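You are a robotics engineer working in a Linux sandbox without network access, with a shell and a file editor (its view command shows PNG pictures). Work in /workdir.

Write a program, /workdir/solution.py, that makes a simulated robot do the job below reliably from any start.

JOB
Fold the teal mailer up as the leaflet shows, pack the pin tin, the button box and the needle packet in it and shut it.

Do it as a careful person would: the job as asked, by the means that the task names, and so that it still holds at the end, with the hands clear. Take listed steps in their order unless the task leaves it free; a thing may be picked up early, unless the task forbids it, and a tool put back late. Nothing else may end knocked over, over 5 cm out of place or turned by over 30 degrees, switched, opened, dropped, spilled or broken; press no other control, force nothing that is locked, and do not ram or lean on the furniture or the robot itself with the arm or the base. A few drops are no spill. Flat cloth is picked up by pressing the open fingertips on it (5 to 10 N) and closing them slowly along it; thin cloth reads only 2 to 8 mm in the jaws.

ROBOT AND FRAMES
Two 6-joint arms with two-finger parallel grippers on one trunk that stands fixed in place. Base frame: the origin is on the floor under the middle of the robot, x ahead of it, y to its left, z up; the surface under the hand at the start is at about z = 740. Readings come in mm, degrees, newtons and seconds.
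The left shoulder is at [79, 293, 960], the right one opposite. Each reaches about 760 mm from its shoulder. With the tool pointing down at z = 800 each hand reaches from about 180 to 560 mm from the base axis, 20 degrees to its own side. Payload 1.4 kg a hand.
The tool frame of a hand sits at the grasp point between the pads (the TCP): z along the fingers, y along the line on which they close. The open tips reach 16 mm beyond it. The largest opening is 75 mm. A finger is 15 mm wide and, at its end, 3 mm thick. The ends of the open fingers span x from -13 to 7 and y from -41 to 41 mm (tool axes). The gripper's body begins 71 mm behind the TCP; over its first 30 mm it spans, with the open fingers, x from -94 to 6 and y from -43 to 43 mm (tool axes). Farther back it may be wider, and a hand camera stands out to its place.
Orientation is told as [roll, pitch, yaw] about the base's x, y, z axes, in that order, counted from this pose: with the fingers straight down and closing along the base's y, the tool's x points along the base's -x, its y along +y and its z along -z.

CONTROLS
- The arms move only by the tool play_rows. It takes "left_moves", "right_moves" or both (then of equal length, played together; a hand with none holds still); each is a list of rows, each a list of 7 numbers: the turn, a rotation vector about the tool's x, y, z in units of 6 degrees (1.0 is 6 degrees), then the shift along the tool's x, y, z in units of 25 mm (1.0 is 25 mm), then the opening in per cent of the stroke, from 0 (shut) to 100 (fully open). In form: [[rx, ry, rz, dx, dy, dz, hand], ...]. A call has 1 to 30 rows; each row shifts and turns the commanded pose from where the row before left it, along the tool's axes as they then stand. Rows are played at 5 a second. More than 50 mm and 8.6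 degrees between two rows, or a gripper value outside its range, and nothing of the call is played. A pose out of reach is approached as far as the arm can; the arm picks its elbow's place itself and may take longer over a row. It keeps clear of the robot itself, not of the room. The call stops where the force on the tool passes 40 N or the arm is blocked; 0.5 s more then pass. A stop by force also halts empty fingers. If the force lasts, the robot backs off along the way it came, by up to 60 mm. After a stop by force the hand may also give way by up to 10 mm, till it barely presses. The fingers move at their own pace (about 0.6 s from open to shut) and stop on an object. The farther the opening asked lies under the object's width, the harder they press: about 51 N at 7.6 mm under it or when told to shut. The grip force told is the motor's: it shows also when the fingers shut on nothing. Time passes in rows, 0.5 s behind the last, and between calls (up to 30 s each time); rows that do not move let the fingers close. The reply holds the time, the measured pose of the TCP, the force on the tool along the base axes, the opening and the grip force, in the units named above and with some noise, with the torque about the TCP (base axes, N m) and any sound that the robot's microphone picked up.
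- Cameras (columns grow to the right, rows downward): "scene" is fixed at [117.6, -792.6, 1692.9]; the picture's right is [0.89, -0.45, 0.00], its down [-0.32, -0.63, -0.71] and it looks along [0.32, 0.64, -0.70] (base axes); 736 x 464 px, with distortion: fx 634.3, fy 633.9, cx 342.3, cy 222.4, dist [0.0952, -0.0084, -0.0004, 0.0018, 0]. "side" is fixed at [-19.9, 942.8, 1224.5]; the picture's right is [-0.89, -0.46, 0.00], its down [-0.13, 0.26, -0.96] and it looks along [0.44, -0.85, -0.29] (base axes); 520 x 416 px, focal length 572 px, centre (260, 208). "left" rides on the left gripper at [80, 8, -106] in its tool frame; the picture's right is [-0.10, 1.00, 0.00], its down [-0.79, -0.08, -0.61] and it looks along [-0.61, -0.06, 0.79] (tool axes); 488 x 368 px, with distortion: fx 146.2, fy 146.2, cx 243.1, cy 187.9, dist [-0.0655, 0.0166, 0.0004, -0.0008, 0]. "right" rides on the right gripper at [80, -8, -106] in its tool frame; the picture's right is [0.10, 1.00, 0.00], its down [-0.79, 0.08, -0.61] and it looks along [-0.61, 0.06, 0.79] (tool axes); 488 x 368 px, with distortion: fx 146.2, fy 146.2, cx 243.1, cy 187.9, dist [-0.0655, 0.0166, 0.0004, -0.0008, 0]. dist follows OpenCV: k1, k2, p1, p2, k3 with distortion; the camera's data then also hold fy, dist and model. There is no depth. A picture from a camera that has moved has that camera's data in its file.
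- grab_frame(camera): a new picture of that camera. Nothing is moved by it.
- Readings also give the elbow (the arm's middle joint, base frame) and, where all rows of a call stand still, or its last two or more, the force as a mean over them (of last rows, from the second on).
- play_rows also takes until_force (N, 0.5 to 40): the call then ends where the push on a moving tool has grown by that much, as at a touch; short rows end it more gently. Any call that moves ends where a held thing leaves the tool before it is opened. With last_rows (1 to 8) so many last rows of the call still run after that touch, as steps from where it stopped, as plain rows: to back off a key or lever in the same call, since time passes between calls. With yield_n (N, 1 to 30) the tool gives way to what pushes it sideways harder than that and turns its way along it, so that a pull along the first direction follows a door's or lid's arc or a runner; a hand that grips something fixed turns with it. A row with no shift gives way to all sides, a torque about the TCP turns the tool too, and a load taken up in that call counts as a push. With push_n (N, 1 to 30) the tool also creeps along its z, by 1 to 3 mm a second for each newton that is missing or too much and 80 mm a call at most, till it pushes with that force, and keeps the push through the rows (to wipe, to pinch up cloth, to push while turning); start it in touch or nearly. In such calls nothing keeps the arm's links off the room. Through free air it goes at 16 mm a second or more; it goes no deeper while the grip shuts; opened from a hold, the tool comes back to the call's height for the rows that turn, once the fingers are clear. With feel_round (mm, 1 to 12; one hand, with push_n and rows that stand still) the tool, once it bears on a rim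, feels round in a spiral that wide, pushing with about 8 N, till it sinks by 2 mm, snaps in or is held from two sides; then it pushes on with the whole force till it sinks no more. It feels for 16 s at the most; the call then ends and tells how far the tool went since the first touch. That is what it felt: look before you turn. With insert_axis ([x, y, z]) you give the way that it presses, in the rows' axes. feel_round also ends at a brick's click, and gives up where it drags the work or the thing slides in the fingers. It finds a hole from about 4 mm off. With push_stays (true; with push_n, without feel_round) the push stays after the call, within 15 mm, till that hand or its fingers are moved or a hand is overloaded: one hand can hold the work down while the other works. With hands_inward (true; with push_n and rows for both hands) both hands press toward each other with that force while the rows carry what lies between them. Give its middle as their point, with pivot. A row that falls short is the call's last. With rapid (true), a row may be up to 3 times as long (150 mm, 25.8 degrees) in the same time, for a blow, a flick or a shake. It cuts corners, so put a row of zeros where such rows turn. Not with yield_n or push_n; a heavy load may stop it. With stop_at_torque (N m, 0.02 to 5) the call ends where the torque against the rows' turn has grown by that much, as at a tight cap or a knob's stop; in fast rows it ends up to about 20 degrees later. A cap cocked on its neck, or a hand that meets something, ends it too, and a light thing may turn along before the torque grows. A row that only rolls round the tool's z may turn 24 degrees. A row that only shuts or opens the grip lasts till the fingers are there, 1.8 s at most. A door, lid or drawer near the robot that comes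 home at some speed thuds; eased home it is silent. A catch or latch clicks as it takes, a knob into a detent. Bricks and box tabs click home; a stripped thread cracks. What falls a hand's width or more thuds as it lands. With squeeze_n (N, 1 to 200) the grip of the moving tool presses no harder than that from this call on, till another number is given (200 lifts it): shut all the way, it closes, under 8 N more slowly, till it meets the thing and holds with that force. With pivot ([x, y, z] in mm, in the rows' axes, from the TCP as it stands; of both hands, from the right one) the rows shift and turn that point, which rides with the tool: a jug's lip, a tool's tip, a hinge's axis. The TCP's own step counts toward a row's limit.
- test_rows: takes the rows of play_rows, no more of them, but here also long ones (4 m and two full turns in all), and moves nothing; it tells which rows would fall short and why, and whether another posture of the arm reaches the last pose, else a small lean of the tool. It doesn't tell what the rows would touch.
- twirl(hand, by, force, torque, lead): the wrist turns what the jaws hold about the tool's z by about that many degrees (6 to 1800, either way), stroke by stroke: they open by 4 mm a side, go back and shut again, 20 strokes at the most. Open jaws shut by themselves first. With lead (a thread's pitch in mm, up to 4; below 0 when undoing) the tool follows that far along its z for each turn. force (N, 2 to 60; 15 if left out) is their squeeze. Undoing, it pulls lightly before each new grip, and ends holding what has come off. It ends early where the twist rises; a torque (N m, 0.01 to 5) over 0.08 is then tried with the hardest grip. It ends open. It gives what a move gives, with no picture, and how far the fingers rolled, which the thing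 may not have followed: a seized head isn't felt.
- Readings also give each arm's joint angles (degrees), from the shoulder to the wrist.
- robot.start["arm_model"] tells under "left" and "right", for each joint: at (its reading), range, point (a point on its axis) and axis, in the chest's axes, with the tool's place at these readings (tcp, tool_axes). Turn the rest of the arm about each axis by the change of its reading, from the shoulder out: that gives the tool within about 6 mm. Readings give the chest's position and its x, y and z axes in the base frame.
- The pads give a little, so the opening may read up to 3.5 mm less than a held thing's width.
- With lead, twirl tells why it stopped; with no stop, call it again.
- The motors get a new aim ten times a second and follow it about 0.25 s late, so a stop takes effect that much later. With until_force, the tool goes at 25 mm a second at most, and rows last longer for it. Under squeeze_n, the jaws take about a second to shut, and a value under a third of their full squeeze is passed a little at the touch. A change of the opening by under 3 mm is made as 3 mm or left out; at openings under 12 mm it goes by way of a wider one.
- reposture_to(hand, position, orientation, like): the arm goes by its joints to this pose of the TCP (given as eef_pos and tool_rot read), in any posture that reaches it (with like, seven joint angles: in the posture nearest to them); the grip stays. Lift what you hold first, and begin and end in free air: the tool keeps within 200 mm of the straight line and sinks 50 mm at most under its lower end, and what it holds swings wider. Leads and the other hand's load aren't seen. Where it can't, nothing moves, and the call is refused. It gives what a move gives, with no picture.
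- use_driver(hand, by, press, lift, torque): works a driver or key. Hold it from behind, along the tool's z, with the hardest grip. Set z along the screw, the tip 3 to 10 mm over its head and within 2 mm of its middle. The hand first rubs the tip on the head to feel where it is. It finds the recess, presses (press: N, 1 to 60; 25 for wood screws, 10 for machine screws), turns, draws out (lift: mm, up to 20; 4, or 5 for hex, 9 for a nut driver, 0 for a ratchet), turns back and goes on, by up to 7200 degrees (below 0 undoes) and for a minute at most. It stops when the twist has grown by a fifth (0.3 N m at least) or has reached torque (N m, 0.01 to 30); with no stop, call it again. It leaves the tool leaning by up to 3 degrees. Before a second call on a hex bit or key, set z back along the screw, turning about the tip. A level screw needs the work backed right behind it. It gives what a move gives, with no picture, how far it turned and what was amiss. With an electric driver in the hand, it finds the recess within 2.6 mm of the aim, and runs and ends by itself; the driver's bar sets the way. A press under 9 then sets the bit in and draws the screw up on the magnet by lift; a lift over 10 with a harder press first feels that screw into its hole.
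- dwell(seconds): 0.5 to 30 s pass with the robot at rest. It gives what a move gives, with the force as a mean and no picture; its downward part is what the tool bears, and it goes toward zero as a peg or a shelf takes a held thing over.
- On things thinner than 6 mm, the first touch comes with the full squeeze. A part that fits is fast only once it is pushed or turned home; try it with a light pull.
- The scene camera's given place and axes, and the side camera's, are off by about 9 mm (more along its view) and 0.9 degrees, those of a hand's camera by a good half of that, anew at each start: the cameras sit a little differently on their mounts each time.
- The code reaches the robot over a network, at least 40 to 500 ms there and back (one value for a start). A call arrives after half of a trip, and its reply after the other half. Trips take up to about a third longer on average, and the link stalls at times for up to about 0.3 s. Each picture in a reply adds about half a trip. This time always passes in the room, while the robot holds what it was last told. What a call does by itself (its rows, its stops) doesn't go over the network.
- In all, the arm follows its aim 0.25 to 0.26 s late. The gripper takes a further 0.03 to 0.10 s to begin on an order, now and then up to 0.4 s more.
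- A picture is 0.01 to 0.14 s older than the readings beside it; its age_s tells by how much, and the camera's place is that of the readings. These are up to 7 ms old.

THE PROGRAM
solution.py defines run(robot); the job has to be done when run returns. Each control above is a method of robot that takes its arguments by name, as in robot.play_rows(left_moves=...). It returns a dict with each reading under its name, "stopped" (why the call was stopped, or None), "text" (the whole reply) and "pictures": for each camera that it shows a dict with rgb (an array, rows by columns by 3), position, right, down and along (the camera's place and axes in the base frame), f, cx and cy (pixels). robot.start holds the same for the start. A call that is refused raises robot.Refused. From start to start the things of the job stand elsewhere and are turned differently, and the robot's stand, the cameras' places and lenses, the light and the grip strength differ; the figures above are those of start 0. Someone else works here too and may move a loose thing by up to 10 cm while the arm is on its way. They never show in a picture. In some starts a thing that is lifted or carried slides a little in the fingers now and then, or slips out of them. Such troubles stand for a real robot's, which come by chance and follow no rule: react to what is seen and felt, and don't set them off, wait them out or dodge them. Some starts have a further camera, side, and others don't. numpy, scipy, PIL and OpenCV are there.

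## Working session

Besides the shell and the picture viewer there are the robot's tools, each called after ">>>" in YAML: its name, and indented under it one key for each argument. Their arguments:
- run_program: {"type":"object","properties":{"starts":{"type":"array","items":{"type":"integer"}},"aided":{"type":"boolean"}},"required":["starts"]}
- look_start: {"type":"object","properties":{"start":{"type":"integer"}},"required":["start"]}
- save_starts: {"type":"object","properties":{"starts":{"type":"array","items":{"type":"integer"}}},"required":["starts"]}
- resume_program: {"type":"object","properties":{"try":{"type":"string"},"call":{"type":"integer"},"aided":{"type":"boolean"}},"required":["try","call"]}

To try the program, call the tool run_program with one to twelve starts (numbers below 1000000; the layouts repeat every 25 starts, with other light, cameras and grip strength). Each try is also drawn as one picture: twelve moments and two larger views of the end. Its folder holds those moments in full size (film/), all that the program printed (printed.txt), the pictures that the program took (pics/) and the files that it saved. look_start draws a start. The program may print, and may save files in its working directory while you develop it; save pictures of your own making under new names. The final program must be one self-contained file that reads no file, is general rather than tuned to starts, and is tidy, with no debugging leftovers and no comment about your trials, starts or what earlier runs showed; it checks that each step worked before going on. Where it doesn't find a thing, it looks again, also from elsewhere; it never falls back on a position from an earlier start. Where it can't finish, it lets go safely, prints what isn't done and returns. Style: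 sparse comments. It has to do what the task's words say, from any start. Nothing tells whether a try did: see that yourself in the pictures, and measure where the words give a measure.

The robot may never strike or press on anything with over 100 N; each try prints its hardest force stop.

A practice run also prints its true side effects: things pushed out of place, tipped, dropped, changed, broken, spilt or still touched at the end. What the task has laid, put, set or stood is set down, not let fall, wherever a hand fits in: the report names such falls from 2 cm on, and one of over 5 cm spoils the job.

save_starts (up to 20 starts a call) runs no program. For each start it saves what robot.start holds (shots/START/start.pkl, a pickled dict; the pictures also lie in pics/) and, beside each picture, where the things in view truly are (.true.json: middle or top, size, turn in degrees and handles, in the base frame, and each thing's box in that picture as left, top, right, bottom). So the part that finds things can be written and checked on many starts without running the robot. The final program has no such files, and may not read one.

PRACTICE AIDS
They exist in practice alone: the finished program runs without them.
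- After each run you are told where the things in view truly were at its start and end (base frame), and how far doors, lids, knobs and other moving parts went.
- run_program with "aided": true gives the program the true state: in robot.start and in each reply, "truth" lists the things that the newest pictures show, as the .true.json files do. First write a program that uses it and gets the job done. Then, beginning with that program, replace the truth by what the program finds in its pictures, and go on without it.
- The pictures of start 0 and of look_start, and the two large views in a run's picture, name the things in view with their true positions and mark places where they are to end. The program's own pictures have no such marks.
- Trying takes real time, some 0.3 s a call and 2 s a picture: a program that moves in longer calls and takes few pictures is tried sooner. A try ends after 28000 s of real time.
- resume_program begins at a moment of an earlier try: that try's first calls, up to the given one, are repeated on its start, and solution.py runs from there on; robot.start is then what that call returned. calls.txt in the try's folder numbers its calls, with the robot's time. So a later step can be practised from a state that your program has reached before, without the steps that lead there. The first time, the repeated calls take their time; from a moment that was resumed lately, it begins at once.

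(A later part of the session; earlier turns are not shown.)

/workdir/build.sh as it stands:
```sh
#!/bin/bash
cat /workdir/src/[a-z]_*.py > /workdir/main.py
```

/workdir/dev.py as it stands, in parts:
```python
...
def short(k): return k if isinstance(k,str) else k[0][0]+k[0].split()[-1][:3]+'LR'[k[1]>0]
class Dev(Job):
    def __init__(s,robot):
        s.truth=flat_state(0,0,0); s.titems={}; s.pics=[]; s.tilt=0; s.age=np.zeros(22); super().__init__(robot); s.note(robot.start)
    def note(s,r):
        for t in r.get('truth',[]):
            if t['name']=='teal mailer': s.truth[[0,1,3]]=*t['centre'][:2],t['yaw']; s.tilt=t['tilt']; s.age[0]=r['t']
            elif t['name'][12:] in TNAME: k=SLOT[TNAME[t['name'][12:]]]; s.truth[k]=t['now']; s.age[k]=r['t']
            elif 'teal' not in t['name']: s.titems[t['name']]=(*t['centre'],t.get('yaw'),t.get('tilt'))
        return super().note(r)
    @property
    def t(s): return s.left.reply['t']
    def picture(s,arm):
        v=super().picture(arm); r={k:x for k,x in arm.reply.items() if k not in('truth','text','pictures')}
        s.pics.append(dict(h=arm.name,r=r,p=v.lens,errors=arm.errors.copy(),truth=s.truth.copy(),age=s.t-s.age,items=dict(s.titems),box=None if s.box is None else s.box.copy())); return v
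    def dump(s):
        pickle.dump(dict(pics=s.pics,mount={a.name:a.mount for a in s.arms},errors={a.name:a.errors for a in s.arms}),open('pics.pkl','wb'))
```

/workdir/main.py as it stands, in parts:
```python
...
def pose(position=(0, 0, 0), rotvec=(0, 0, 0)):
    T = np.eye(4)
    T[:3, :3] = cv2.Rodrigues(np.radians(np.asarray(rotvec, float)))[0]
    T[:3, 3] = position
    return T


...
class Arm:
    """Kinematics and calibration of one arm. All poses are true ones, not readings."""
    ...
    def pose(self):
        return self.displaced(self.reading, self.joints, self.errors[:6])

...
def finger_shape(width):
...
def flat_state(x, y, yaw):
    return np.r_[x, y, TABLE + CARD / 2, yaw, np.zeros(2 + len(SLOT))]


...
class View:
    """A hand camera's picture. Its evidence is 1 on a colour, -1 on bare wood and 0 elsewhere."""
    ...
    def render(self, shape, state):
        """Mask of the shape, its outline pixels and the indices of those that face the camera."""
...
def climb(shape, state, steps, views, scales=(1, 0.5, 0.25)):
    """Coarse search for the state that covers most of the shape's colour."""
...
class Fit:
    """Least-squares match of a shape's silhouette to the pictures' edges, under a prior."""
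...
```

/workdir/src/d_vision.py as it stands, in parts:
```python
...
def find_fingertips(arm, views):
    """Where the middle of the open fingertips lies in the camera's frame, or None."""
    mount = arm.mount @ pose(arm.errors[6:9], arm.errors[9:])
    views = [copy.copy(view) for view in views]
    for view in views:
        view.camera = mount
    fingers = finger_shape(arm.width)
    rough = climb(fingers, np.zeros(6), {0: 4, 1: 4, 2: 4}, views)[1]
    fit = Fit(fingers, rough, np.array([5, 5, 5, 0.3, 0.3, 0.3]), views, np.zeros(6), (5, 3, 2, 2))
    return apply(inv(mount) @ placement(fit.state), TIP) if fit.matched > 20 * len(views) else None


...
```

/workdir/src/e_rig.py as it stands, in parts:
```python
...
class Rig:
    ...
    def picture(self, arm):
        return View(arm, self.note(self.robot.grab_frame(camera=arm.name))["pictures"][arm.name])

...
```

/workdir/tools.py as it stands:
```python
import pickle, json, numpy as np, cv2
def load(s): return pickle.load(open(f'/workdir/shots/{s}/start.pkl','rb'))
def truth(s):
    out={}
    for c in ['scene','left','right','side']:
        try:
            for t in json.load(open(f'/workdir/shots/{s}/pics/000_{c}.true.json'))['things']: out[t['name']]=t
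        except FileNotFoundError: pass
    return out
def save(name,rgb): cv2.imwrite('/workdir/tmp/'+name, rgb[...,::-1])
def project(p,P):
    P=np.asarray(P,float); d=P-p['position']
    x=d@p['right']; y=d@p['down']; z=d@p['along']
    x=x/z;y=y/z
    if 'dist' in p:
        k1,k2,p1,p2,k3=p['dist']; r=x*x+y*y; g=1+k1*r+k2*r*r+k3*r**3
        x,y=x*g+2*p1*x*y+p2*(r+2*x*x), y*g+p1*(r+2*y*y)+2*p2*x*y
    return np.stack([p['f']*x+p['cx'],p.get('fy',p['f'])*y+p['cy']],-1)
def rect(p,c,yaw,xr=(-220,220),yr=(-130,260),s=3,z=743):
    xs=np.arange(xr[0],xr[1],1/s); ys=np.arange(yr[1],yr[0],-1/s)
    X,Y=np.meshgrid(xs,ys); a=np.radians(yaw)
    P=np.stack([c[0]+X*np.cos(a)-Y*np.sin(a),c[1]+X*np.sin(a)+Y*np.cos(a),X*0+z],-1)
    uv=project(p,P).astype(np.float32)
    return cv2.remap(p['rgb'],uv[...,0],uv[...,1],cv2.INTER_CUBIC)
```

```bash
cd /workdir && cat steps2.py
```

```text
from steps import *
OTHER={'left':'right','right':'left'}; LR={1:'R',-1:'L'}
def take_wall(g,h):
    T=wall_grip(g,SG[h],26,35,50)
    g.move(h,up(T,90),40,tag=None); g.move(h,T,step=12,tag='astride'); g.move(h,T,0,rest=4,tag='grip'); g.held[h]=inv(g.B)@T
def grip_hold(g,h):
    take_wall(g,h); g.held[h]=g.aim[h]; g.move(h,g.load(h,g.aim[h],[0,0,-8]),step=6,tag='press')
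def shift(g,h,to):
    g.move(h,g.held[h],step=6,rest=0,tag=None); g.held[h]=inv(g.B)@g.held[h]; carry(g,h,to)
def home(g,h): g.move(h,wtool([380,230*SG[h],900],lean(0,15*SG[h]),-X+Y*SG[h]),tag=None)
def let_go(g,h):
    T=g.held[h]; g.move(h,T,step=6,rest=0,tag=None); g.move(h,T,40,rest=3,tag=None); g.move(h,[up(T,30),pose(np.eye(3),g.B[:3,0]*SG[h]*70+Z*80)@T],tag='let go'); home(g,h)
FH=np.array([0,6,12,21,28,34,42,50,59,66]); FX=np.array([-8,-11,-17,-26,-33,-40,-52,-68,-88,-92]); FT=np.array([3,3,3.5,5,7,9,12,16,21,23])
FING=np.array([[x,s*np.interp(h,FH,FT),16-h] for h in range(0,66,2) for x in np.linspace(np.interp(h,FH,FX),7,12) for s in(-1,1)])
def touch(g,T,name,ang):
    F=frames(g.B,ang)[name]; p=apply(inv(F)@T,FING); k=inside(PAN[name]['poly'],p[:,:2])
    return pose(np.eye(3),-F[:3,2]*(p[k,2].max()+1.5))@T,F[:3,2]
def ear(g,h,t,a0,b=155):
    s=SG[h]; name=('fear' if t<0 else 'bear')+LR[s]; wall='front' if t<0 else 'back'
    def P(a,r=30,dz=0):
        A={wall:90 if t<0 else np.interp(a,[60,120],[88,78]),name:a}; F=inv(g.B)@frames(g.B,A)[name]
        tip=apply(F,[s*(75+r+(3*(a<80) if t>0 else 0)),t*(46.5+np.interp(a,[60,120],[20 if t<0 else 11,16])),0])
        T=g.tool(tip,lean(s*52,np.interp(a,[60,120],[0,12])),s*X) if t<0 else g.tool(tip,lean(s*32,np.interp(a,[60,120],[10,-8])),np.array([-s,.15,0]))
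        T,n=touch(g,T,name,A); return up(T,dz),n
    T,n=P(a0); back=pose(np.eye(3),-7*n)@T; out=pose(np.eye(3),g.B[:3,0]*s*30)@back
    g.move(h,up(out,110),0,tag=None); g.move(h,[out,back],0,tag='behind')
    push(g,h,[[P(a) for a in leg] for leg in((a0,0,20,40),(55,70),(90,110),(125,140),(b,))],f=1.5,tag='ear'); g.wait(8)
    g.move(h,[P(a,30,2)[0] for a in(130,100,75)]+[pose(np.eye(3),g.B[:3,0]*s*25+Z*15)@P(60)[0],pose(np.eye(3),g.B[:3,0]*s*45+Z*110)@P(60)[0]],step=12,tag='off')
    g.set(**{name:90})
def square(g,h,b0=76):
    s=SG[h]
    def P(b,dz=0):
        return g.tool(np.array([75*s,46.5,dz])+rot(X,b-90)@[0,-24,24],rot(X,(b-84)*.5)@lean(s*10,0),Y)
    g.move(h,P(b0,100),40,tag=None); g.move(h,P(b0),step=12,tag='astride'); g.move(h,P(b0),0,rest=4,tag='grip')
    g.move(h,[P(85),g.load(h,P(92),g.B[:3,:3]@[0,-2,-2])],step=6,rest=4,tag='square')
    g.move(h,P(88),35,rest=3,tag='open'); g.move(h,P(88,90),tag='up')
def side(g,h,y=18):
    s=SG[h]; o=OTHER[h]; B0=g.B.copy(); H=g.held[o]
    def P(x,z,ln,w,f=1,y=y):
        c,sn=cs(ln); return B0@inv(g.B)@g.tool([s*(x+f*(w/2+1.5)*c),y,z-f*(w/2+1.5)*sn],lean(s*ln,0),Y)
    def pt(psi,tau,r=33):
        (u,z),a=chain_end([55.1,6.8,r],[psi,tau/2,tau/2]); return 78.3+u+3*np.sin(a),z-3*np.cos(a)
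    g.move(h,P(212,50,45,0,y=-15),0,tag=None); g.move(o,up(H,40),step=8,tag='lift')
    g.move(h,[P(210,6,45,0,y=-15),P(176,6,48,0,y=-15)],step=12,tag='under')
    g.both({o:[H,g.load(o,H,[0,0,-8])],h:[P(*pt(12,6),52,0,y=-10)]*2},step=8,tag='lower')
    L=[(30,14,55,0),(45,20,56,10),(60,28,58,35),(75,36,58,50),(88,45,58,52)]
    g.move(h,[P(*pt(a,b),l,w,y=np.interp(a,[12,60],[-10,y])) for a,b,l,w in L],[w/.75 for *_,w in L],step=10,tag='rise')
    L=[(40,45,52),(38,30,50),(36,15,46),(34,0,40),(30,0,34),(26,0,28)]
    g.move(h,[P(80,z,l,w,-1) for z,l,w in L],[w/.75 for *_,w in L],step=8,tag='roll')
    lock(g,h,y)
def lock(g,h,y=18,w=9):
    s=SG[h]
    def P(z): return g.tool([s*75,y,z],D,Y)
    g.move(h,P(16),28/.75,step=4,rest=0,tag='down')
    g.move(h,[P(16)]*4,[22/.75,17/.75,13/.75,w/.75],rest=3,tag='close')
    g.move(h,P(8),step=3,rest=1,tag='drag')
    g.move(h,P(12),25/.75,rest=3,tag='open'); g.move(h,up(g.aim[h],70),tag='out')
    T=g.tool([s*74,5,57],lean(s*8,0),Y)
    g.move(h,up(T,20),0,tag=None); g.move(h,up(T,3),tag=None); g.move(h,g.load(h,T,[0,0,-14]),step=4,tag='press'); g.move(h,up(T,70),tag='up')
    g.set(**{k+LR[s]:90 for k in('outer','top','inner')})
def lidf(lid): return pose(rot(X,90+lid),[0,46.5,55.1])
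def wing(g,h,s,lid0,lid1=-39,b=160,l0=20,l1=20):
    def P(a,back=0,r=29,y=50,t=None):
        t=a/b if t is None else t; L=g.B@lidf(lid0+(lid1-lid0)*t); c,sn=cs(a); e=np.array([s*c,0,sn]); cl,sl=cs(l0+(l1-l0)*t)
        return L@wtool(np.array([67*s,y,0])+r*e,-(Y*cl+e*sl),-e)@pose(np.eye(3),[0,0,-back])
    g.move(h,up(P(0,50),50),55,tag=None); g.move(h,[P(0,50),P(0)],step=14,tag='astride'); g.move(h,P(0),0,rest=4,tag='grip')
    if g.dry and hasattr(g.robot,'F'): del g.robot.F
    g.move(h,[P(a) for a in(20,40,60,80,100)],step=12,tag='roll'); g.move(h,[P(a) for a in(120,140,b)],step=10,tag='over'); g.wait(8)
    g.move(h,[P(a,t=1) for a in(140,120,100)],step=12,tag='back'); g.move(h,P(100,t=1),30,rest=3,tag='open')
    g.set(lid=lid1,panels=True,**{'wing'+LR[s]:95})
    g.move(h,[P(100,45,t=1),up(P(100,60,t=1),50)],tag='off')
def tuck(g,h,lid0,lid1=-95,b=145,l=33,d=28,x=12):
    s=SG[h]; cl,sl=cs(l)
    def P(lid,a,back=0):
        L=g.B@lidf(lid)@pose(rot(X,a),[0,89.8,0]); return L@wtool([x*s,d,0],-(Y*cl+s*X*sl),s*X)@pose(np.eye(3),[0,0,-back])
    g.move(h,up(P(lid0,0,45),30),50,tag=None); g.move(h,[P(lid0,0,45),P(lid0,0)],step=14,tag='astride'); g.move(h,P(lid0,0),0,rest=4,tag='grip')
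    if g.dry and hasattr(g.robot,'F'): del g.robot.F
    Q=lambda t:P(lid0+(lid1-lid0)*t,b*t)
    g.move(h,[Q(t) for t in np.linspace(.1,1,10)],step=12,tag='roll'); g.set(lid=lid1,tuck=b,panels=True); g.wait(8); 
    if g.dry: g.move(h,Q(1),tag='check'); del g.robot.F
    g.move(h,[P(-75,115),P(-55,95),P(-40,88)],step=12,tag='back'); g.move(h,P(-40,88),30,rest=3,tag='open')
    g.set(lid=-42,tuck=87,panels=True); g.move(h,[P(-40,88,40),up(P(-40,88,50),50)],tag='off')
def wedge(g,h,e,gam,w,u=26,back=0,l=30,x=10):
    s=SG[h]; L=lidf(90-e); c,sn=cs(e+gam); z=np.array([0,c,-sn]); n=np.array([0,sn,c]); cl,sl=cs(l)
    p=apply(L,[x,89.8-u,-1.5])
    return g.tool(p-n*w/2,z*cl-s*X*sl,s*X)@pose(np.eye(3),[0,0,-back])
def shut(g,h,e0,to=(385,-40,155)):
    o=OTHER[h]; W=lambda *a,**k:wedge(g,h,*a,**k)
    def note(): g.pic(h); log('   ',g.angs())
    g.move(h,up(W(e0+7,-7,72,back=45),30),96,tag=None); g.move(h,[W(e0+7,-7,72,back=45),W(e0+7,-7,72)],step=14,tag='astride')
    if g.dry and hasattr(g.robot,'F'): del g.robot.F
    g.move(h,[W(e,e0-e,72) for e in np.linspace(e0,92,4)],step=12,tag='sweep'); note()
    shut2(g,h)
def jaw(gam,beta,u=26):
    c,s=cs(gam); cp,sp=cs(180-beta-gam); a=u*c-1.5*s; n=-u*s-1.5*c
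    return (1.5+a*sp)/cp-n
def shut2(g,h,beta=122,g0=42):
    o=OTHER[h]
    def M(Q,tag,**k): g.move(h,[wedge(g,h,e,a,jaw(a,b)) for e,a,b in Q],[jaw(a,b)/.75 for e,a,b in Q],step=8,tag=tag,**k)
    M([(92,g0,95),(92,30,110),(92,15,beta)],'pinch',rest=2)
    g.set(lid=-2,tuck=beta,panels=True); let_go(g,o); g.pic(h); log('   ',g.angs())
    if g.dry: del g.robot.F
    M([(80,17,beta),(65,20,beta)],'lower'); M([(50,24,beta),(35,28,beta)],'lower'); M([(28,30,beta),(21,32,beta)],'enter')
    g.move(h,[wedge(g,h,21,a,w) for a,w in((45,42),(58,55))],[42/.75,55/.75],step=8,tag='open')
    g.move(h,[wedge(g,h,e,a,55) for e,a in((14,70),(7,82),(0,88))],step=6,tag='down')
    T=g.aim[h]; g.move(h,g.load(h,T,[0,0,-10]),step=4,rest=3,tag='press')
    g.move(h,[T,up(T,70)],step=10,tag='up')
```

```bash
cd /workdir && cat exp.py | head -90; ls runs/053*/; ls runs/053*/pics | head -5; cat runs/053*/pics/$(ls runs/053*/pics | grep json | head -1)
```

```text
import sys,pickle,copy; sys.path.insert(0,'/workdir/tmp')
from vis import *
np.set_printoptions(precision=1,suppress=True,linewidth=220)
LOG=open('log.txt','w')
def log(*a): print(*a,file=LOG,flush=True)
def unit(v): v=np.asarray(v,float); return v/np.linalg.norm(v)
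SHORT={'front wall':'front','back wall':'back','lid':'lid','tuck flap':'tuck'}
for s_,S_ in(('left','L'),('right','R')): SHORT.update({s_+' front ear':'fear'+S_,s_+' back ear':'bear'+S_,s_+' outer wall':'outer'+S_,s_+' wall top':'top'+S_,s_+' inner wall':'inner'+S_,s_+' lid wing':'wing'+S_})
DUMP=[]; STATE={}
class Abort(Exception): pass
def guarded(f):
    def run(robot):
        try: f(robot)
        except Abort: pass
        pickle.dump(STATE,open('state.pkl','wb'))
    return run
class Rig:
    def __init__(s,robot,start=None):
        x=[t for t in robot.start['truth'] if t['name']=='teal mailer'][0]['centre'][0]
        s.start=start=start or min({4:412,7:447,16:381}.items(),key=lambda k:abs(k[1]-x))[0]
        s.robot=robot; s.r=robot.start; s.H=('left','right'); s.n=0
        st=pickle.load(open(f'/workdir/shots/{start}/start.pkl','rb'))
        s.ch={h:Chain(st,h) for h in s.H}; s.cmd={h:read_pose(s.r,h) for h in s.H}; s.g={h:100 if s.r[h+'_gripper_width']>70 else 0 for h in s.H}
        c=pickle.load(open('/workdir/tmp/cal0.pkl','rb')); s.cal={h:c[start,h] for h in s.H}
        s.dry=robot.dry is True
        if s.dry: s.cal={h:np.zeros(12) for h in s.H}
        s.ang={}; s.held={}; s.upd(s.r); s.aim={h:s.true(h) for h in s.H}
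        if not s.dry:
            import glob
            for f in sorted(glob.glob('/workdir/runs/*/state.pkl'))[::-1]:
                st=next((v for k,v in pickle.load(open(f,'rb')).items() if np.abs(np.subtract(k,s.key())*[9,5,1,1,1,1,1,1]).max()<1.5),None)
                if st: s.cmd,s.g,s.held,s.aim,s.ang=st; log('state from',f[-30:]); break
    def key(s): return (s.start,round(s.r['t'],1),*np.round(s.r['left_eef_pos']),*np.round(s.r['right_eef_pos']))
    def keep(s):
        if not s.dry: STATE[s.key()]=copy.deepcopy((s.cmd,s.g,s.held,s.aim,s.ang))
    def upd(s,r):
        for t in r.get('truth',[]):
            if t['name']=='teal mailer': s.B=pose(rot([0,0,1],t['yaw']),[*t['centre'][:2],741.5]); s.m=t
            elif t['name'][12:] in SHORT: s.ang[SHORT[t['name'][12:]]]=t['now']
    def q(s,h): return np.radians(np.array(s.r[h+'_joint angles'])[J])
    def true(s,h):
        q=s.q(h); return s.ch[h].fk(q+np.radians(s.cal[h][6:]))@inv(s.ch[h].fk(q))@read_pose(s.r,h)
    def tocmd(s,h,T):
        q,e=s.ch[h].ik(T,s.q(h))
        return s.ch[h].fk(q-np.radians(s.cal[h][6:]))@inv(s.ch[h].fk(q))@T
    def load(s,h,T,F,at=(0,0,16)):
        if s.dry: return T
        ch=s.ch[h]; q,_=ch.ik(T,s.q(h)); T0,ax,pt,_=ch.fk(q,True)
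        tau=np.cross(ax,apply(T,at)-pt)@np.array(F,float)/1000
        return ch.fk(q+np.radians(tau/[5,5,4,.25,.25,.2]))@inv(T0)@T
    def tool(s,tip,z,x,at=(0,0,16)):
        z=unit(z); x=unit(x-z*np.dot(x,z)); R=np.c_[x,np.cross(z,x),z]
        return s.B@pose(R,np.asarray(tip,float)-R@at)
    def move(s,h,Ts,g=None,**kw): s.both({h:Ts},{} if g is None else {h:g},**kw)
    def both(s,P,G={},step=20,tag='',rest=1,soft=False,**kw):
        P={h:[T] if isinstance(T,np.ndarray) else T for h,T in P.items()}; rows={h:[] for h in P}; N=len(next(iter(P.values())))
        W={h:(list(G[h]) if np.ndim(G[h]) else [G[h]]*N) if h in G else [s.g[h]]*N for h in P}
        for h in P:
            if h in G and not np.ndim(G[h]): s.g[h]=G[h]
        for k in range(N):
            C={h:s.tocmd(h,P[h][k]) for h in P}
            n=int(max(max(np.linalg.norm(C[h][:3,3]-s.cmd[h][:3,3])/step,np.degrees(np.linalg.norm(logr(s.cmd[h][:3,:3].T@C[h][:3,:3])))/min(8,step*.7)) for h in P))+1
            for h in P:
                Q=[interp(s.cmd[h],C[h],i/n) for i in range(n+1)]; rows[h]+=[row(Q[i],Q[i+1],s.g[h]+(W[h][k]-s.g[h])*(i+1)/n) for i in range(n)]; s.cmd[h]=C[h]; s.g[h]=W[h][k]
        for h in P: rows[h]+=[[0]*6+[s.g[h]]]*rest; s.aim[h]=P[h][-1]
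        stop=None
        i=-30
        while (i:=i+30)<len(rows[h]):
            s.r=s.robot.play_rows(**{h+'_moves':rows[h][i:i+30] for h in P},**kw); s.upd(s.r)
            if s.dry and s.robot.bad: f=sys._getframe(1); f=f.f_back if f.f_code.co_name=='move' else f; print('line',f.f_lineno,tag,s.robot.bad)
            if s.r['stopped'] and 'left the tool' in s.r['stopped']:
                log('  (left the tool)')
                for h in s.H: s.cmd[h]=read_pose(s.r,h)
                return s.both({h:P[h][-1] for h in P},{h:W[h][-1] for h in P},step=step,tag=tag,rest=rest,soft=soft,**kw)
            if s.r['stopped'] or 'short' in s.r['text']:
                stop=str(s.r['stopped'])+str([l for l in s.r['text'].split('\n') if 'short' in l]); log('  STOP',stop[:230])
                for h in s.H: s.cmd[h]=read_pose(s.r,h)
                break
        if not stop and not s.dry: DUMP.append({h:(s.cmd[h].copy(),s.r[h+'_joint angles'],s.r[h+'_contact_force'],s.r[h+'_wrist_torque'],read_pose(s.r,h),tag,rest) for h in s.H})
        s.keep(); f=lambda v:','.join(f'{x:.0f}' for x in v)
        if tag is not None or stop:
            out=[]
            for h in P:
                T=inv(s.B)@s.true(h); A=inv(s.B)@P[h][-1]
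                out+=[h[0],f(apply(A,[0,0,16])),'d',f(apply(T,[0,0,16])-apply(A,[0,0,16])),'F',f(s.B[:3,:3].T@s.r[h+'_contact_force']),f"w{s.r[h+'_gripper_width']}/{s.r[h+'_finger_force']:.0f}" if .5<s.r[h+'_gripper_width']<70 else '']
            snd=[l[:80] for l in s.r['text'].split('\n') if 'sound' in l or 'hear' in l or 'click' in l]
            m=[int(v) for v in (*s.m['centre'][:2],s.m['yaw'],s.m['tilt'])]; mm=f(m) if m!=getattr(s,'lastm',None) else ''; s.lastm=m
            log(f"{s.r['t']:.0f}",tag,*out,snd or '',s.angs(),mm)
        if stop and not soft: raise Abort
    def pic(s,c):
calls.txt
film
film.png
log.txt
pics
printed.txt
solution.py
state.pkl
285_left.json
285_left.png
296_scene.json
296_scene.png
{"position": [305.0, 97.4, 933.2], "right": [0.9199, 0.1589, 0.3585], "down": [-0.255, -0.4523, 0.8547], "along": [0.298, -0.8777, -0.3755], "f": 146.2, "cx": 243.1, "cy": 187.9, "fy": 146.2, "dist": [-0.0655, 0.0166, 0.0004, -0.0008, 0], "model": "radial", "age_s": 0.032}
```

```bash
cd /workdir && python - <<'E'
import re
p='src/e_rig.py'; s=open(p).read()
s=s.replace('''View(arm, self.note(self.robot.grab_frame(camera=arm.name))["pictures"][arm.name])''','''View(arm, self.robot.grab_frame(camera=arm.name)["pictures"][arm.name])''')
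open(p,'w').write(s)
p='dev.py'; s=open(p).read()
s=s.replace('''class Dev(Job):
    def __init__(s,robot):
        s.truth=flat_state(0,0,0); s.titems={}; s.pics=[]; s.tilt=0; s.age=np.zeros(22); super().__init__(robot); s.note(robot.start)
    def note(s,r):
''','''class Spy:
    def __init__(s,robot,g): s.robot=robot; s.g=g
    def __getattr__(s,k): return getattr(s.robot,k)
    def grab_frame(s,**k):
        r=s.robot.grab_frame(**k); s.g.spy({'t':s.g.t,**r}); return r
class Dev(Job):
    def __init__(s,robot):
        s.truth=flat_state(0,0,0); s.titems={}; s.pics=[]; s.tilt=0; s.age=np.zeros(22); super().__init__(Spy(robot,s)); s.note(robot.start)
    def note(s,r): s.spy(r); return super().note(r)
    def spy(s,r):
''').replace('''        return super().note(r)
''','')
open(p,'w').write(s)
E
./build.sh; cat tmp/t5.py
```

```text
import sys,os; sys.path.insert(0,'/workdir'); os.chdir('/workdir/tmp')
from fake import *
from dev import *
import main
main.find_fingertips=lambda *a:None
for n in (19,3,21,8):
    R=Fake(n); g=Dev(R); low=[99]
    def sb(v): g.box=g.truth.copy(); print(v.arm.name[0],f0(v.reading[:3,3]),'q',f0(v.joints),end=' | ') if n==19 else 0
    g.sight_blank=sb; main.calibrate=lambda *a:g.box
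    def watch(hs):
        for h in hs:
            a=g.arms[h=='right']; o=a.other; keep=o.aim; o.aim=R.T[o.name]; low[0]=min(low[0],g.clearance(a,[R.T[h]],R.w[h])); o.aim=keep
    R.watch=watch; t0=time.time(); v=g.survey(); print('\n',n,len(v),R.t,low,time.time()-t0)
```

>>> run_program:
  starts: [0]
  aided: true

```text
start 0: the program ran to its end; ended at 77 s after 32 calls; force stops 0; side effects: none; picture: runs/055_start0/film.png
truly, at the start (base frame, mm): teal mailer middle [440.0, -161.0, 741.0], turned -28.0 degrees; pin tin middle [525.0, 182.0, 748.0], turned -11.0 degrees; teal mailer inside top [442.0, -157.0, 743.0], turned -28.0 degrees; button box middle [343.0, 78.0, 748.0], turned -169.0 degrees; needle packet middle [424.0, 98.0, 748.0], turned 112.0 degrees; teal mailer left front ear middle [322.0, -181.0, 741.0], turned to -0.0 degrees (shut 90.0, open 0.0); teal mailer left outer wall middle [346.0, -111.0, 741.0], turned to -0.0 degrees (shut 90.0, open 0.0); teal mailer front wall middle [406.0, -226.0, 741.0], turned to 0.0 degrees (shut 90.0, open 0.0); teal mailer left wall top middle [319.0, -97.0, 741.0], turned to -0.0 degrees (shut 90.0, open 0.0); teal mailer left inner wall middle [292.0, -83.0, 741.0], turned to -0.0 degrees (shut 90.0, open 0.0); teal mailer left back ear middle [390.0, -52.0, 741.0], turned to 0.0 degrees (shut 90.0, open 0.0); teal mailer back wall middle [474.0, -95.0, 741.0], turned to -0.0 degrees (shut 90.0, open 0.0); teal mailer right front ear middle [491.0, -269.0, 741.0], turned to -0.0 degrees (shut 90.0, open 0.0); teal mailer left lid wing middle [431.0, 9.0, 741.0], turned to 0.0 degrees (shut 90.0, open 0.0); teal mailer right outer wall middle [534.0, -210.0, 741.0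], turned to -0.0 degrees (shut 90.0, open 0.0); teal mailer right back ear middle [558.0, -140.0, 741.0], turned to 0.0 degrees (shut 90.0, open 0.0)
truly, at the end (base frame, mm): teal mailer middle [440.0, -161.0, 741.0], turned -28.0 degrees; pin tin middle [525.0, 182.0, 748.0], turned -11.0 degrees; teal mailer inside top [442.0, -157.0, 743.0], turned -28.0 degrees; button box middle [343.0, 78.0, 748.0], turned -169.0 degrees; needle packet middle [424.0, 98.0, 748.0], turned 112.0 degrees; ribbon reel middle [404.0, -495.0, 778.0], turned 0.0 degrees; ribbon reel middle [458.0, -495.0, 778.0], turned 0.0 degrees; ribbon reel middle [512.0, -495.0, 778.0], turned 0.0 degrees; teal mailer left lid wing middle [431.0, 9.0, 741.0], turned to 0.0 degrees (shut 90.0, open 0.0); reel holder middle [512.0, -495.0, 747.0], turned 0.0 degrees; reel rod middle [450.0, -672.0, 764.0], turned -180.0 degrees; guide bar middle [386.0, -675.0, 764.0], turned -180.0 degrees; teal mailer left back ear middle [390.0, -52.0, 741.0], turned to 0.0 degrees (shut 90.0, open 0.0); ribbon reel middle [566.0, -495.0, 778.0], turned 0.0 degrees; rod knob middle [418.0, -675.0, 759.0], turned -180.0 degrees; rod holder middle [417.0, -675.0, 752.0], turned -90.0 degrees
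truly, parts that move: teal mailer left front ear turns from 90 (shut) to 0 (open) degrees: -0 at the start, -0 to -0 on the way, -0 at the end; teal mailer left outer wall turns from 90 (shut) to 0 (open) degrees: -0 at the start, -0 to -0 on the way, -0 at the end; teal mailer front wall turns from 90 (shut) to 0 (open) degrees: 0 at the start, 0 to 0 on the way, 0 at the end; teal mailer left wall top turns from 90 (shut) to 0 (open) degrees: -0 at the start, -0 to -0 on the way, -0 at the end; teal mailer left inner wall turns from 90 (shut) to 0 (open) degrees: -0 at the start, -0 to -0 on the way, -0 at the end; teal mailer left back ear turns from 90 (shut) to 0 (open) degrees: 0 at the start, 0 to 0 on the way, 0 at the end; teal mailer back wall turns from 90 (shut) to 0 (open) degrees: -0 at the start, -0 to -0 on the way, -0 at the end; teal mailer right front ear turns from 90 (shut) to 0 (open) degrees: -0 at the start, -0 to -0 on the way, -0 at the end
```

```bash
cd /workdir && ./lg 1
```

```text
== 055_start0 32 76.8 s grab
right 0 [ 436.4 -169.1 739.9 326.9 1.1 3.1] 162 0.99
left 0 [ 437.3 -175.8 758.5 333.6 -2.4 1.8] 149 0.98
right 0 [ 444.5 -148.9 741.3 332.3 1.5 -0.1] 258 1.0
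right 0 [ 448.1 -160.8 741.1 332.8 0.4 0. ] 257 1.0
right 0 [ 450.1 -154.9 740.5 333.1 0.6 -0.1] 292 0.99
right 0 [ 444.3 -167.4 735.9 332.8 -0.7 0.4] 289 0.98
right 0 [ 445.5 -162.1 742. 332.9 0.2 -0. ] 254 0.98
right 0 [ 441.3 -170. 739.9 332.7 -0.2 0.5] 169 0.98
left 0 [ 445.8 -158. 745.7 332.6 -0.4 -0.9] 234 0.98
left 0 [ 441.3 -164.5 745.4 332.3 -0.5 -0.5] 271 1.0
left 0 [ 444.4 -164. 743.7 331.9 -0.5 0.6] 242 0.99
left 0 [ 449.9 -164.2 741.4 332.6 -0.4 -0.5] 249 0.92
left 0 [ 446.8 -166.5 744. 332.3 -0.3 -0.3] 261 0.99
left 0 [ 445.6 -160.4 738.1 332.3 0.2 0.7] 221 1.0
76.8 [ 444.8 -163.3 741.5 332.4] [ 440. -161. 741.5 -28. ] 14
[ 1.2 1. -1.5 -0.5 2.6 0.3 5.4 -3.3 0.4 -0.4 0.4 0.1] None
[ 0.8 -0.6 0.2 -1.7 1.6 -4.6 -1.5 3.5 1.8 0.2 0.2 -0.1] None
```

View /workdir/runs/055_start0/film.png

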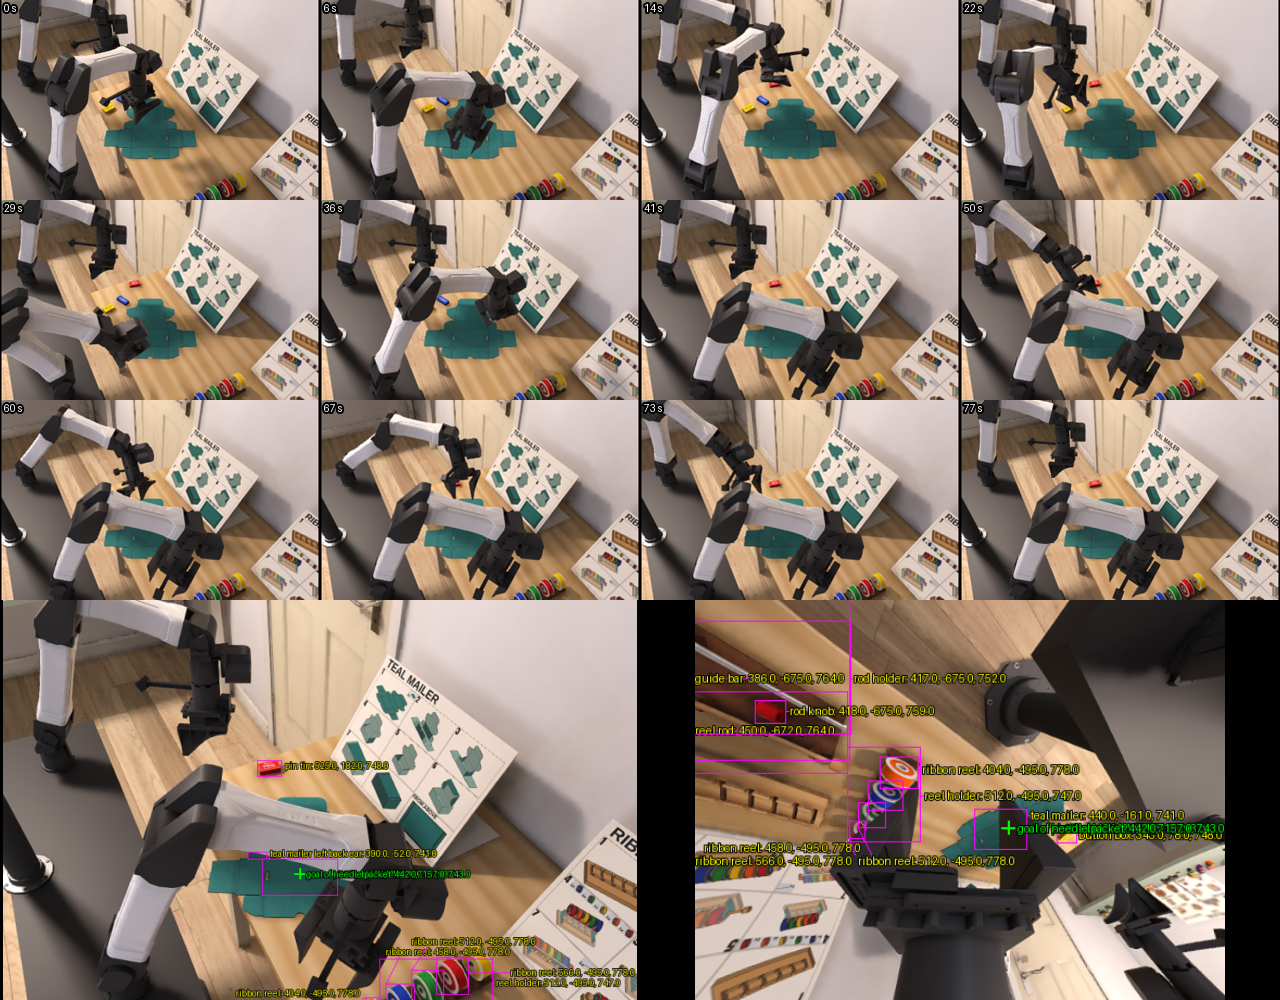

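```bash
cd /workdir && cat > off.py <<'E'
import sys,os,glob,pickle; sys.path.insert(0,'/workdir'); os.chdir('/workdir/tmp')
from dev import *
import tools
def load(run):
    d=sorted(glob.glob(f'/workdir/runs/{run}*'))[0] if not os.path.isdir(str(run)) else run
    D=pickle.load(open(d+'/pics.pkl','rb')); st=tools.load(0); A={h:Arm(h,st) for h in('left','right')}; V=[]
    A['left'].other,A['right'].other=A['right'],A['left']
    for h in A: A[h].mount=D['mount'][h]; A[h].errors=D['errors'][h].copy()
    for p in D['pics']:
        a=A[p['h']]; a.reply=p['r']; v=View(a,p['p']); v.info=p; V.append(v)
    return A,V
def sheet(ims,name,cols=3,scale=1):
    ims=[cv2.resize(np.uint8(i),None,fx=scale,fy=scale,interpolation=cv2.INTER_AREA if scale<1 else cv2.INTER_CUBIC) for i in ims]; ims+=[ims[0]*0]*(-len(ims)%cols)
    cv2.imwrite('/workdir/tmp/'+name,np.vstack([np.hstack(ims[i:i+cols]) for i in range(0,len(ims),cols)])[...,::-1])
def draw(v,shape,state,col=(255,255,0),im=None,s=1):
    im=cv2.resize(np.uint8(v.rgb),None,fx=s,fy=s,interpolation=cv2.INTER_CUBIC) if im is None else im
    m,px,ch=v.render(shape,state); px=(px+.5)*s-.5
    for i in ch: cv2.line(im,tuple(np.int32(px[i]*16)),tuple(np.int32(px[shape.next[i]]*16)),col,1,cv2.LINE_AA,4)
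    return im
E
cat > tmp/t6.py <<'E'
import sys; sys.path.insert(0,'/workdir')
from off import *
A,V=load('055')
ims=[]
for h,arm in A.items():
    mount = arm.mount @ pose(arm.errors[6:9], arm.errors[9:])
    views=[copy.copy(v) for v in V if v.arm is arm]
    for v in views: v.camera=mount
    f=finger_shape(75)
    rough = climb(f, np.zeros(6), {0: 4, 1: 4, 2: 4}, views)[1]
    fit = Fit(f, rough, np.array([5, 5, 5, 0.3, 0.3, 0.3]), views, np.zeros(6), (5, 3, 2, 2))
    print(h,rough,fit.state,fit.matched,fit.quality,len(views),fit.doubt*10)
    for v in views[2:4]:
        ims.append(draw(v,f,fit.state,s=2)[280:640,180:800])
        ims.append(cv2.resize(np.dstack([v.evidence['dark']*127+127]*3),None,fx=2,fy=2)[280:640,180:800])
sheet(ims,'o.png',2)
E
python tmp/t6.py
```

```text
left [ 15.   2. -48.   0.   0.   0.] [ 13.    2.1 -44.2   0.1   0.   -0.1] 29 0.05823293172690763 7 [2.9 2.5 2.6 2.8 1.9 2.8]
right [ 14.  -2. -48.   0.   0.   0.] [ 15.3  -2.3 -48.1  -0.2   0.4  -0.1] 42 0.09610983981693363 7 [1.8 2.2 2.1 2.8 2.4 2.6]
```

View /workdir/tmp/o.png

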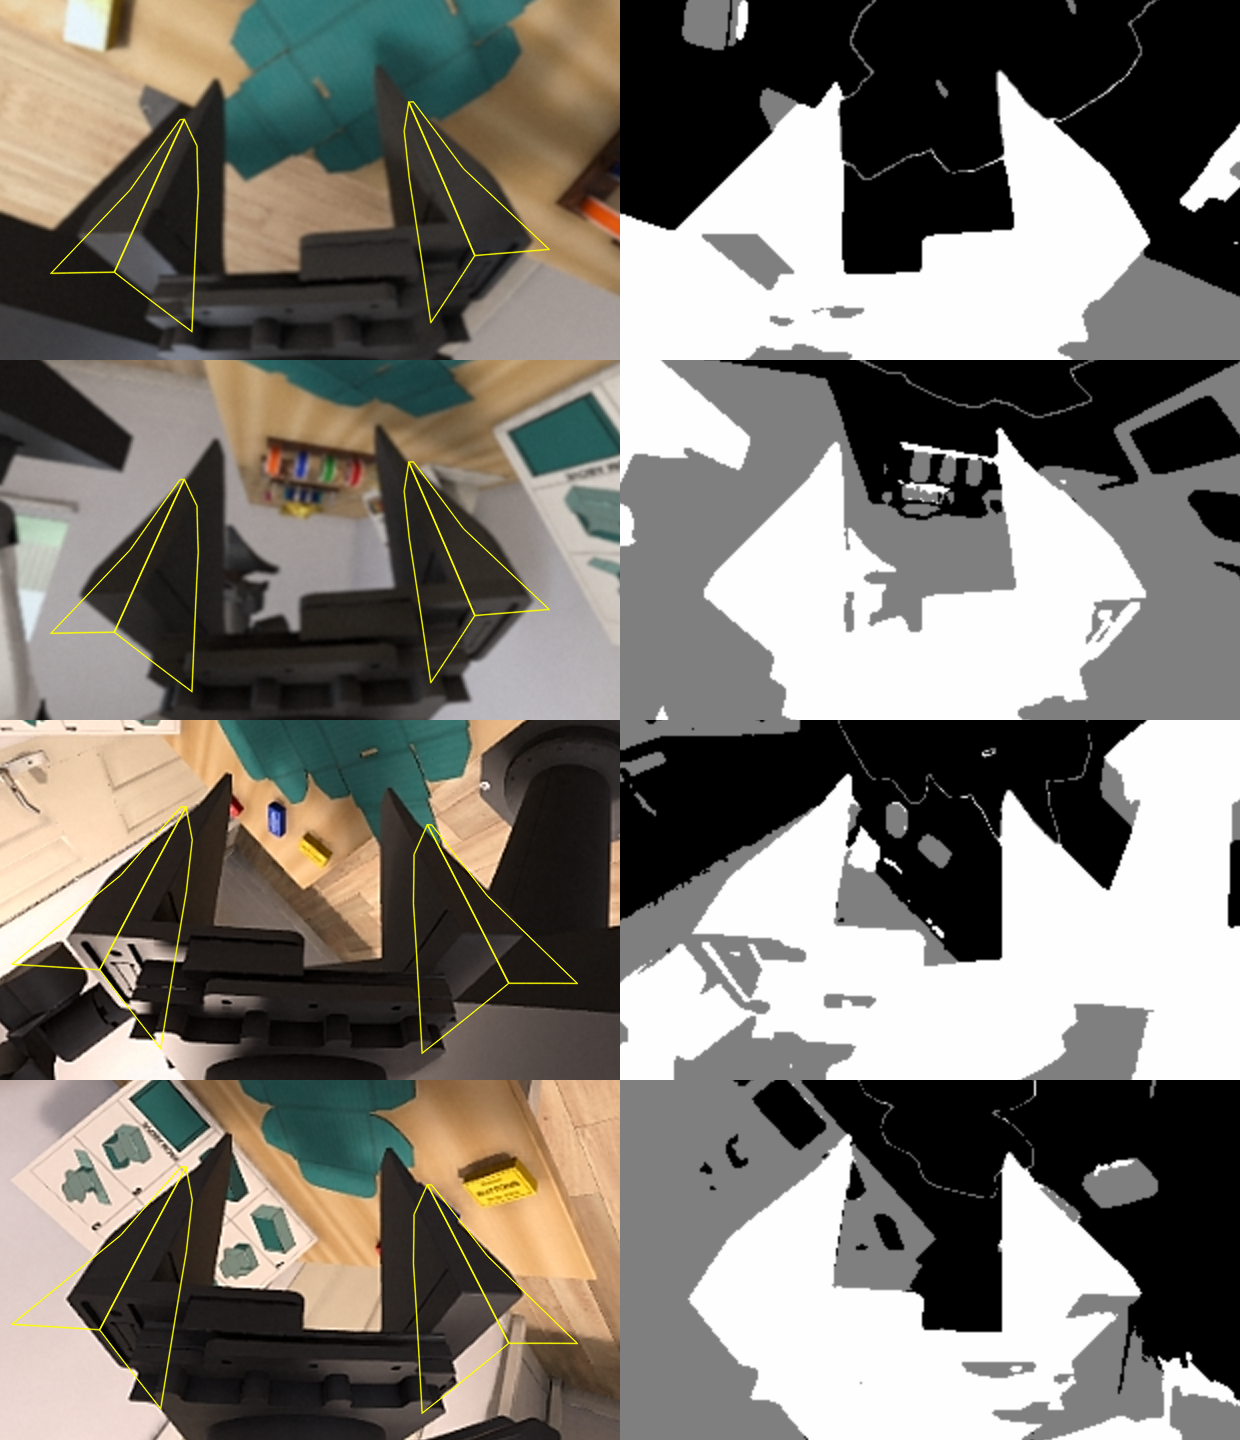

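```bash
cd /workdir && python - <<'E'
p='src/d_vision.py'; s=open(p).read()
s=s.replace('''    fingers = finger_shape(arm.width)
    rough = climb(fingers, np.zeros(6), {0: 4, 1: 4, 2: 4}, views)[1]
    fit = Fit(fingers, rough, np.array([5, 5, 5, 0.3, 0.3, 0.3]), views, np.zeros(6), (5, 3, 2, 2))
''','''    fit = Fit(finger_shape(arm.width), np.zeros(6), np.array([5, 5, 5, 0.3, 0.3, 0.3]), views)
''')
open(p,'w').write(s)
E
./build.sh; cat > tmp/t6.py <<'E'
import sys; sys.path.insert(0,'/workdir')
from off import *
A,V=load('055')
ims=[]
for h,arm in A.items():
    mount = arm.mount @ pose(arm.errors[6:9], arm.errors[9:])
    views=[copy.copy(v) for v in V if v.arm is arm]
    for v in views: v.camera=mount
    f=finger_shape(75)
    fit = Fit(f, np.zeros(6), np.array([5, 5, 5, 0.3, 0.3, 0.3]), views)
    print(h,fit.state,fit.matched,fit.quality,len(views),fit.doubt*10)
    for v in views[2:4]:
        ims.append(draw(v,f,fit.state,s=3)[450:800,400:1050])
sheet(ims,'o.png',2)
E
python tmp/t6.py
```

```text
left [ 1.3  0.3 -2.2 -0.1  0.2 -0.2] 253 0.5315126050420168 7 [1.5 1.3 3.  2.4 1.8 2.4]
right [-0.1 -0.1  1.6  0.2 -0.2 -0. ] 322 0.5996275605214153 7 [1.3 1.2 2.8 2.3 1.8 2.3]
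```

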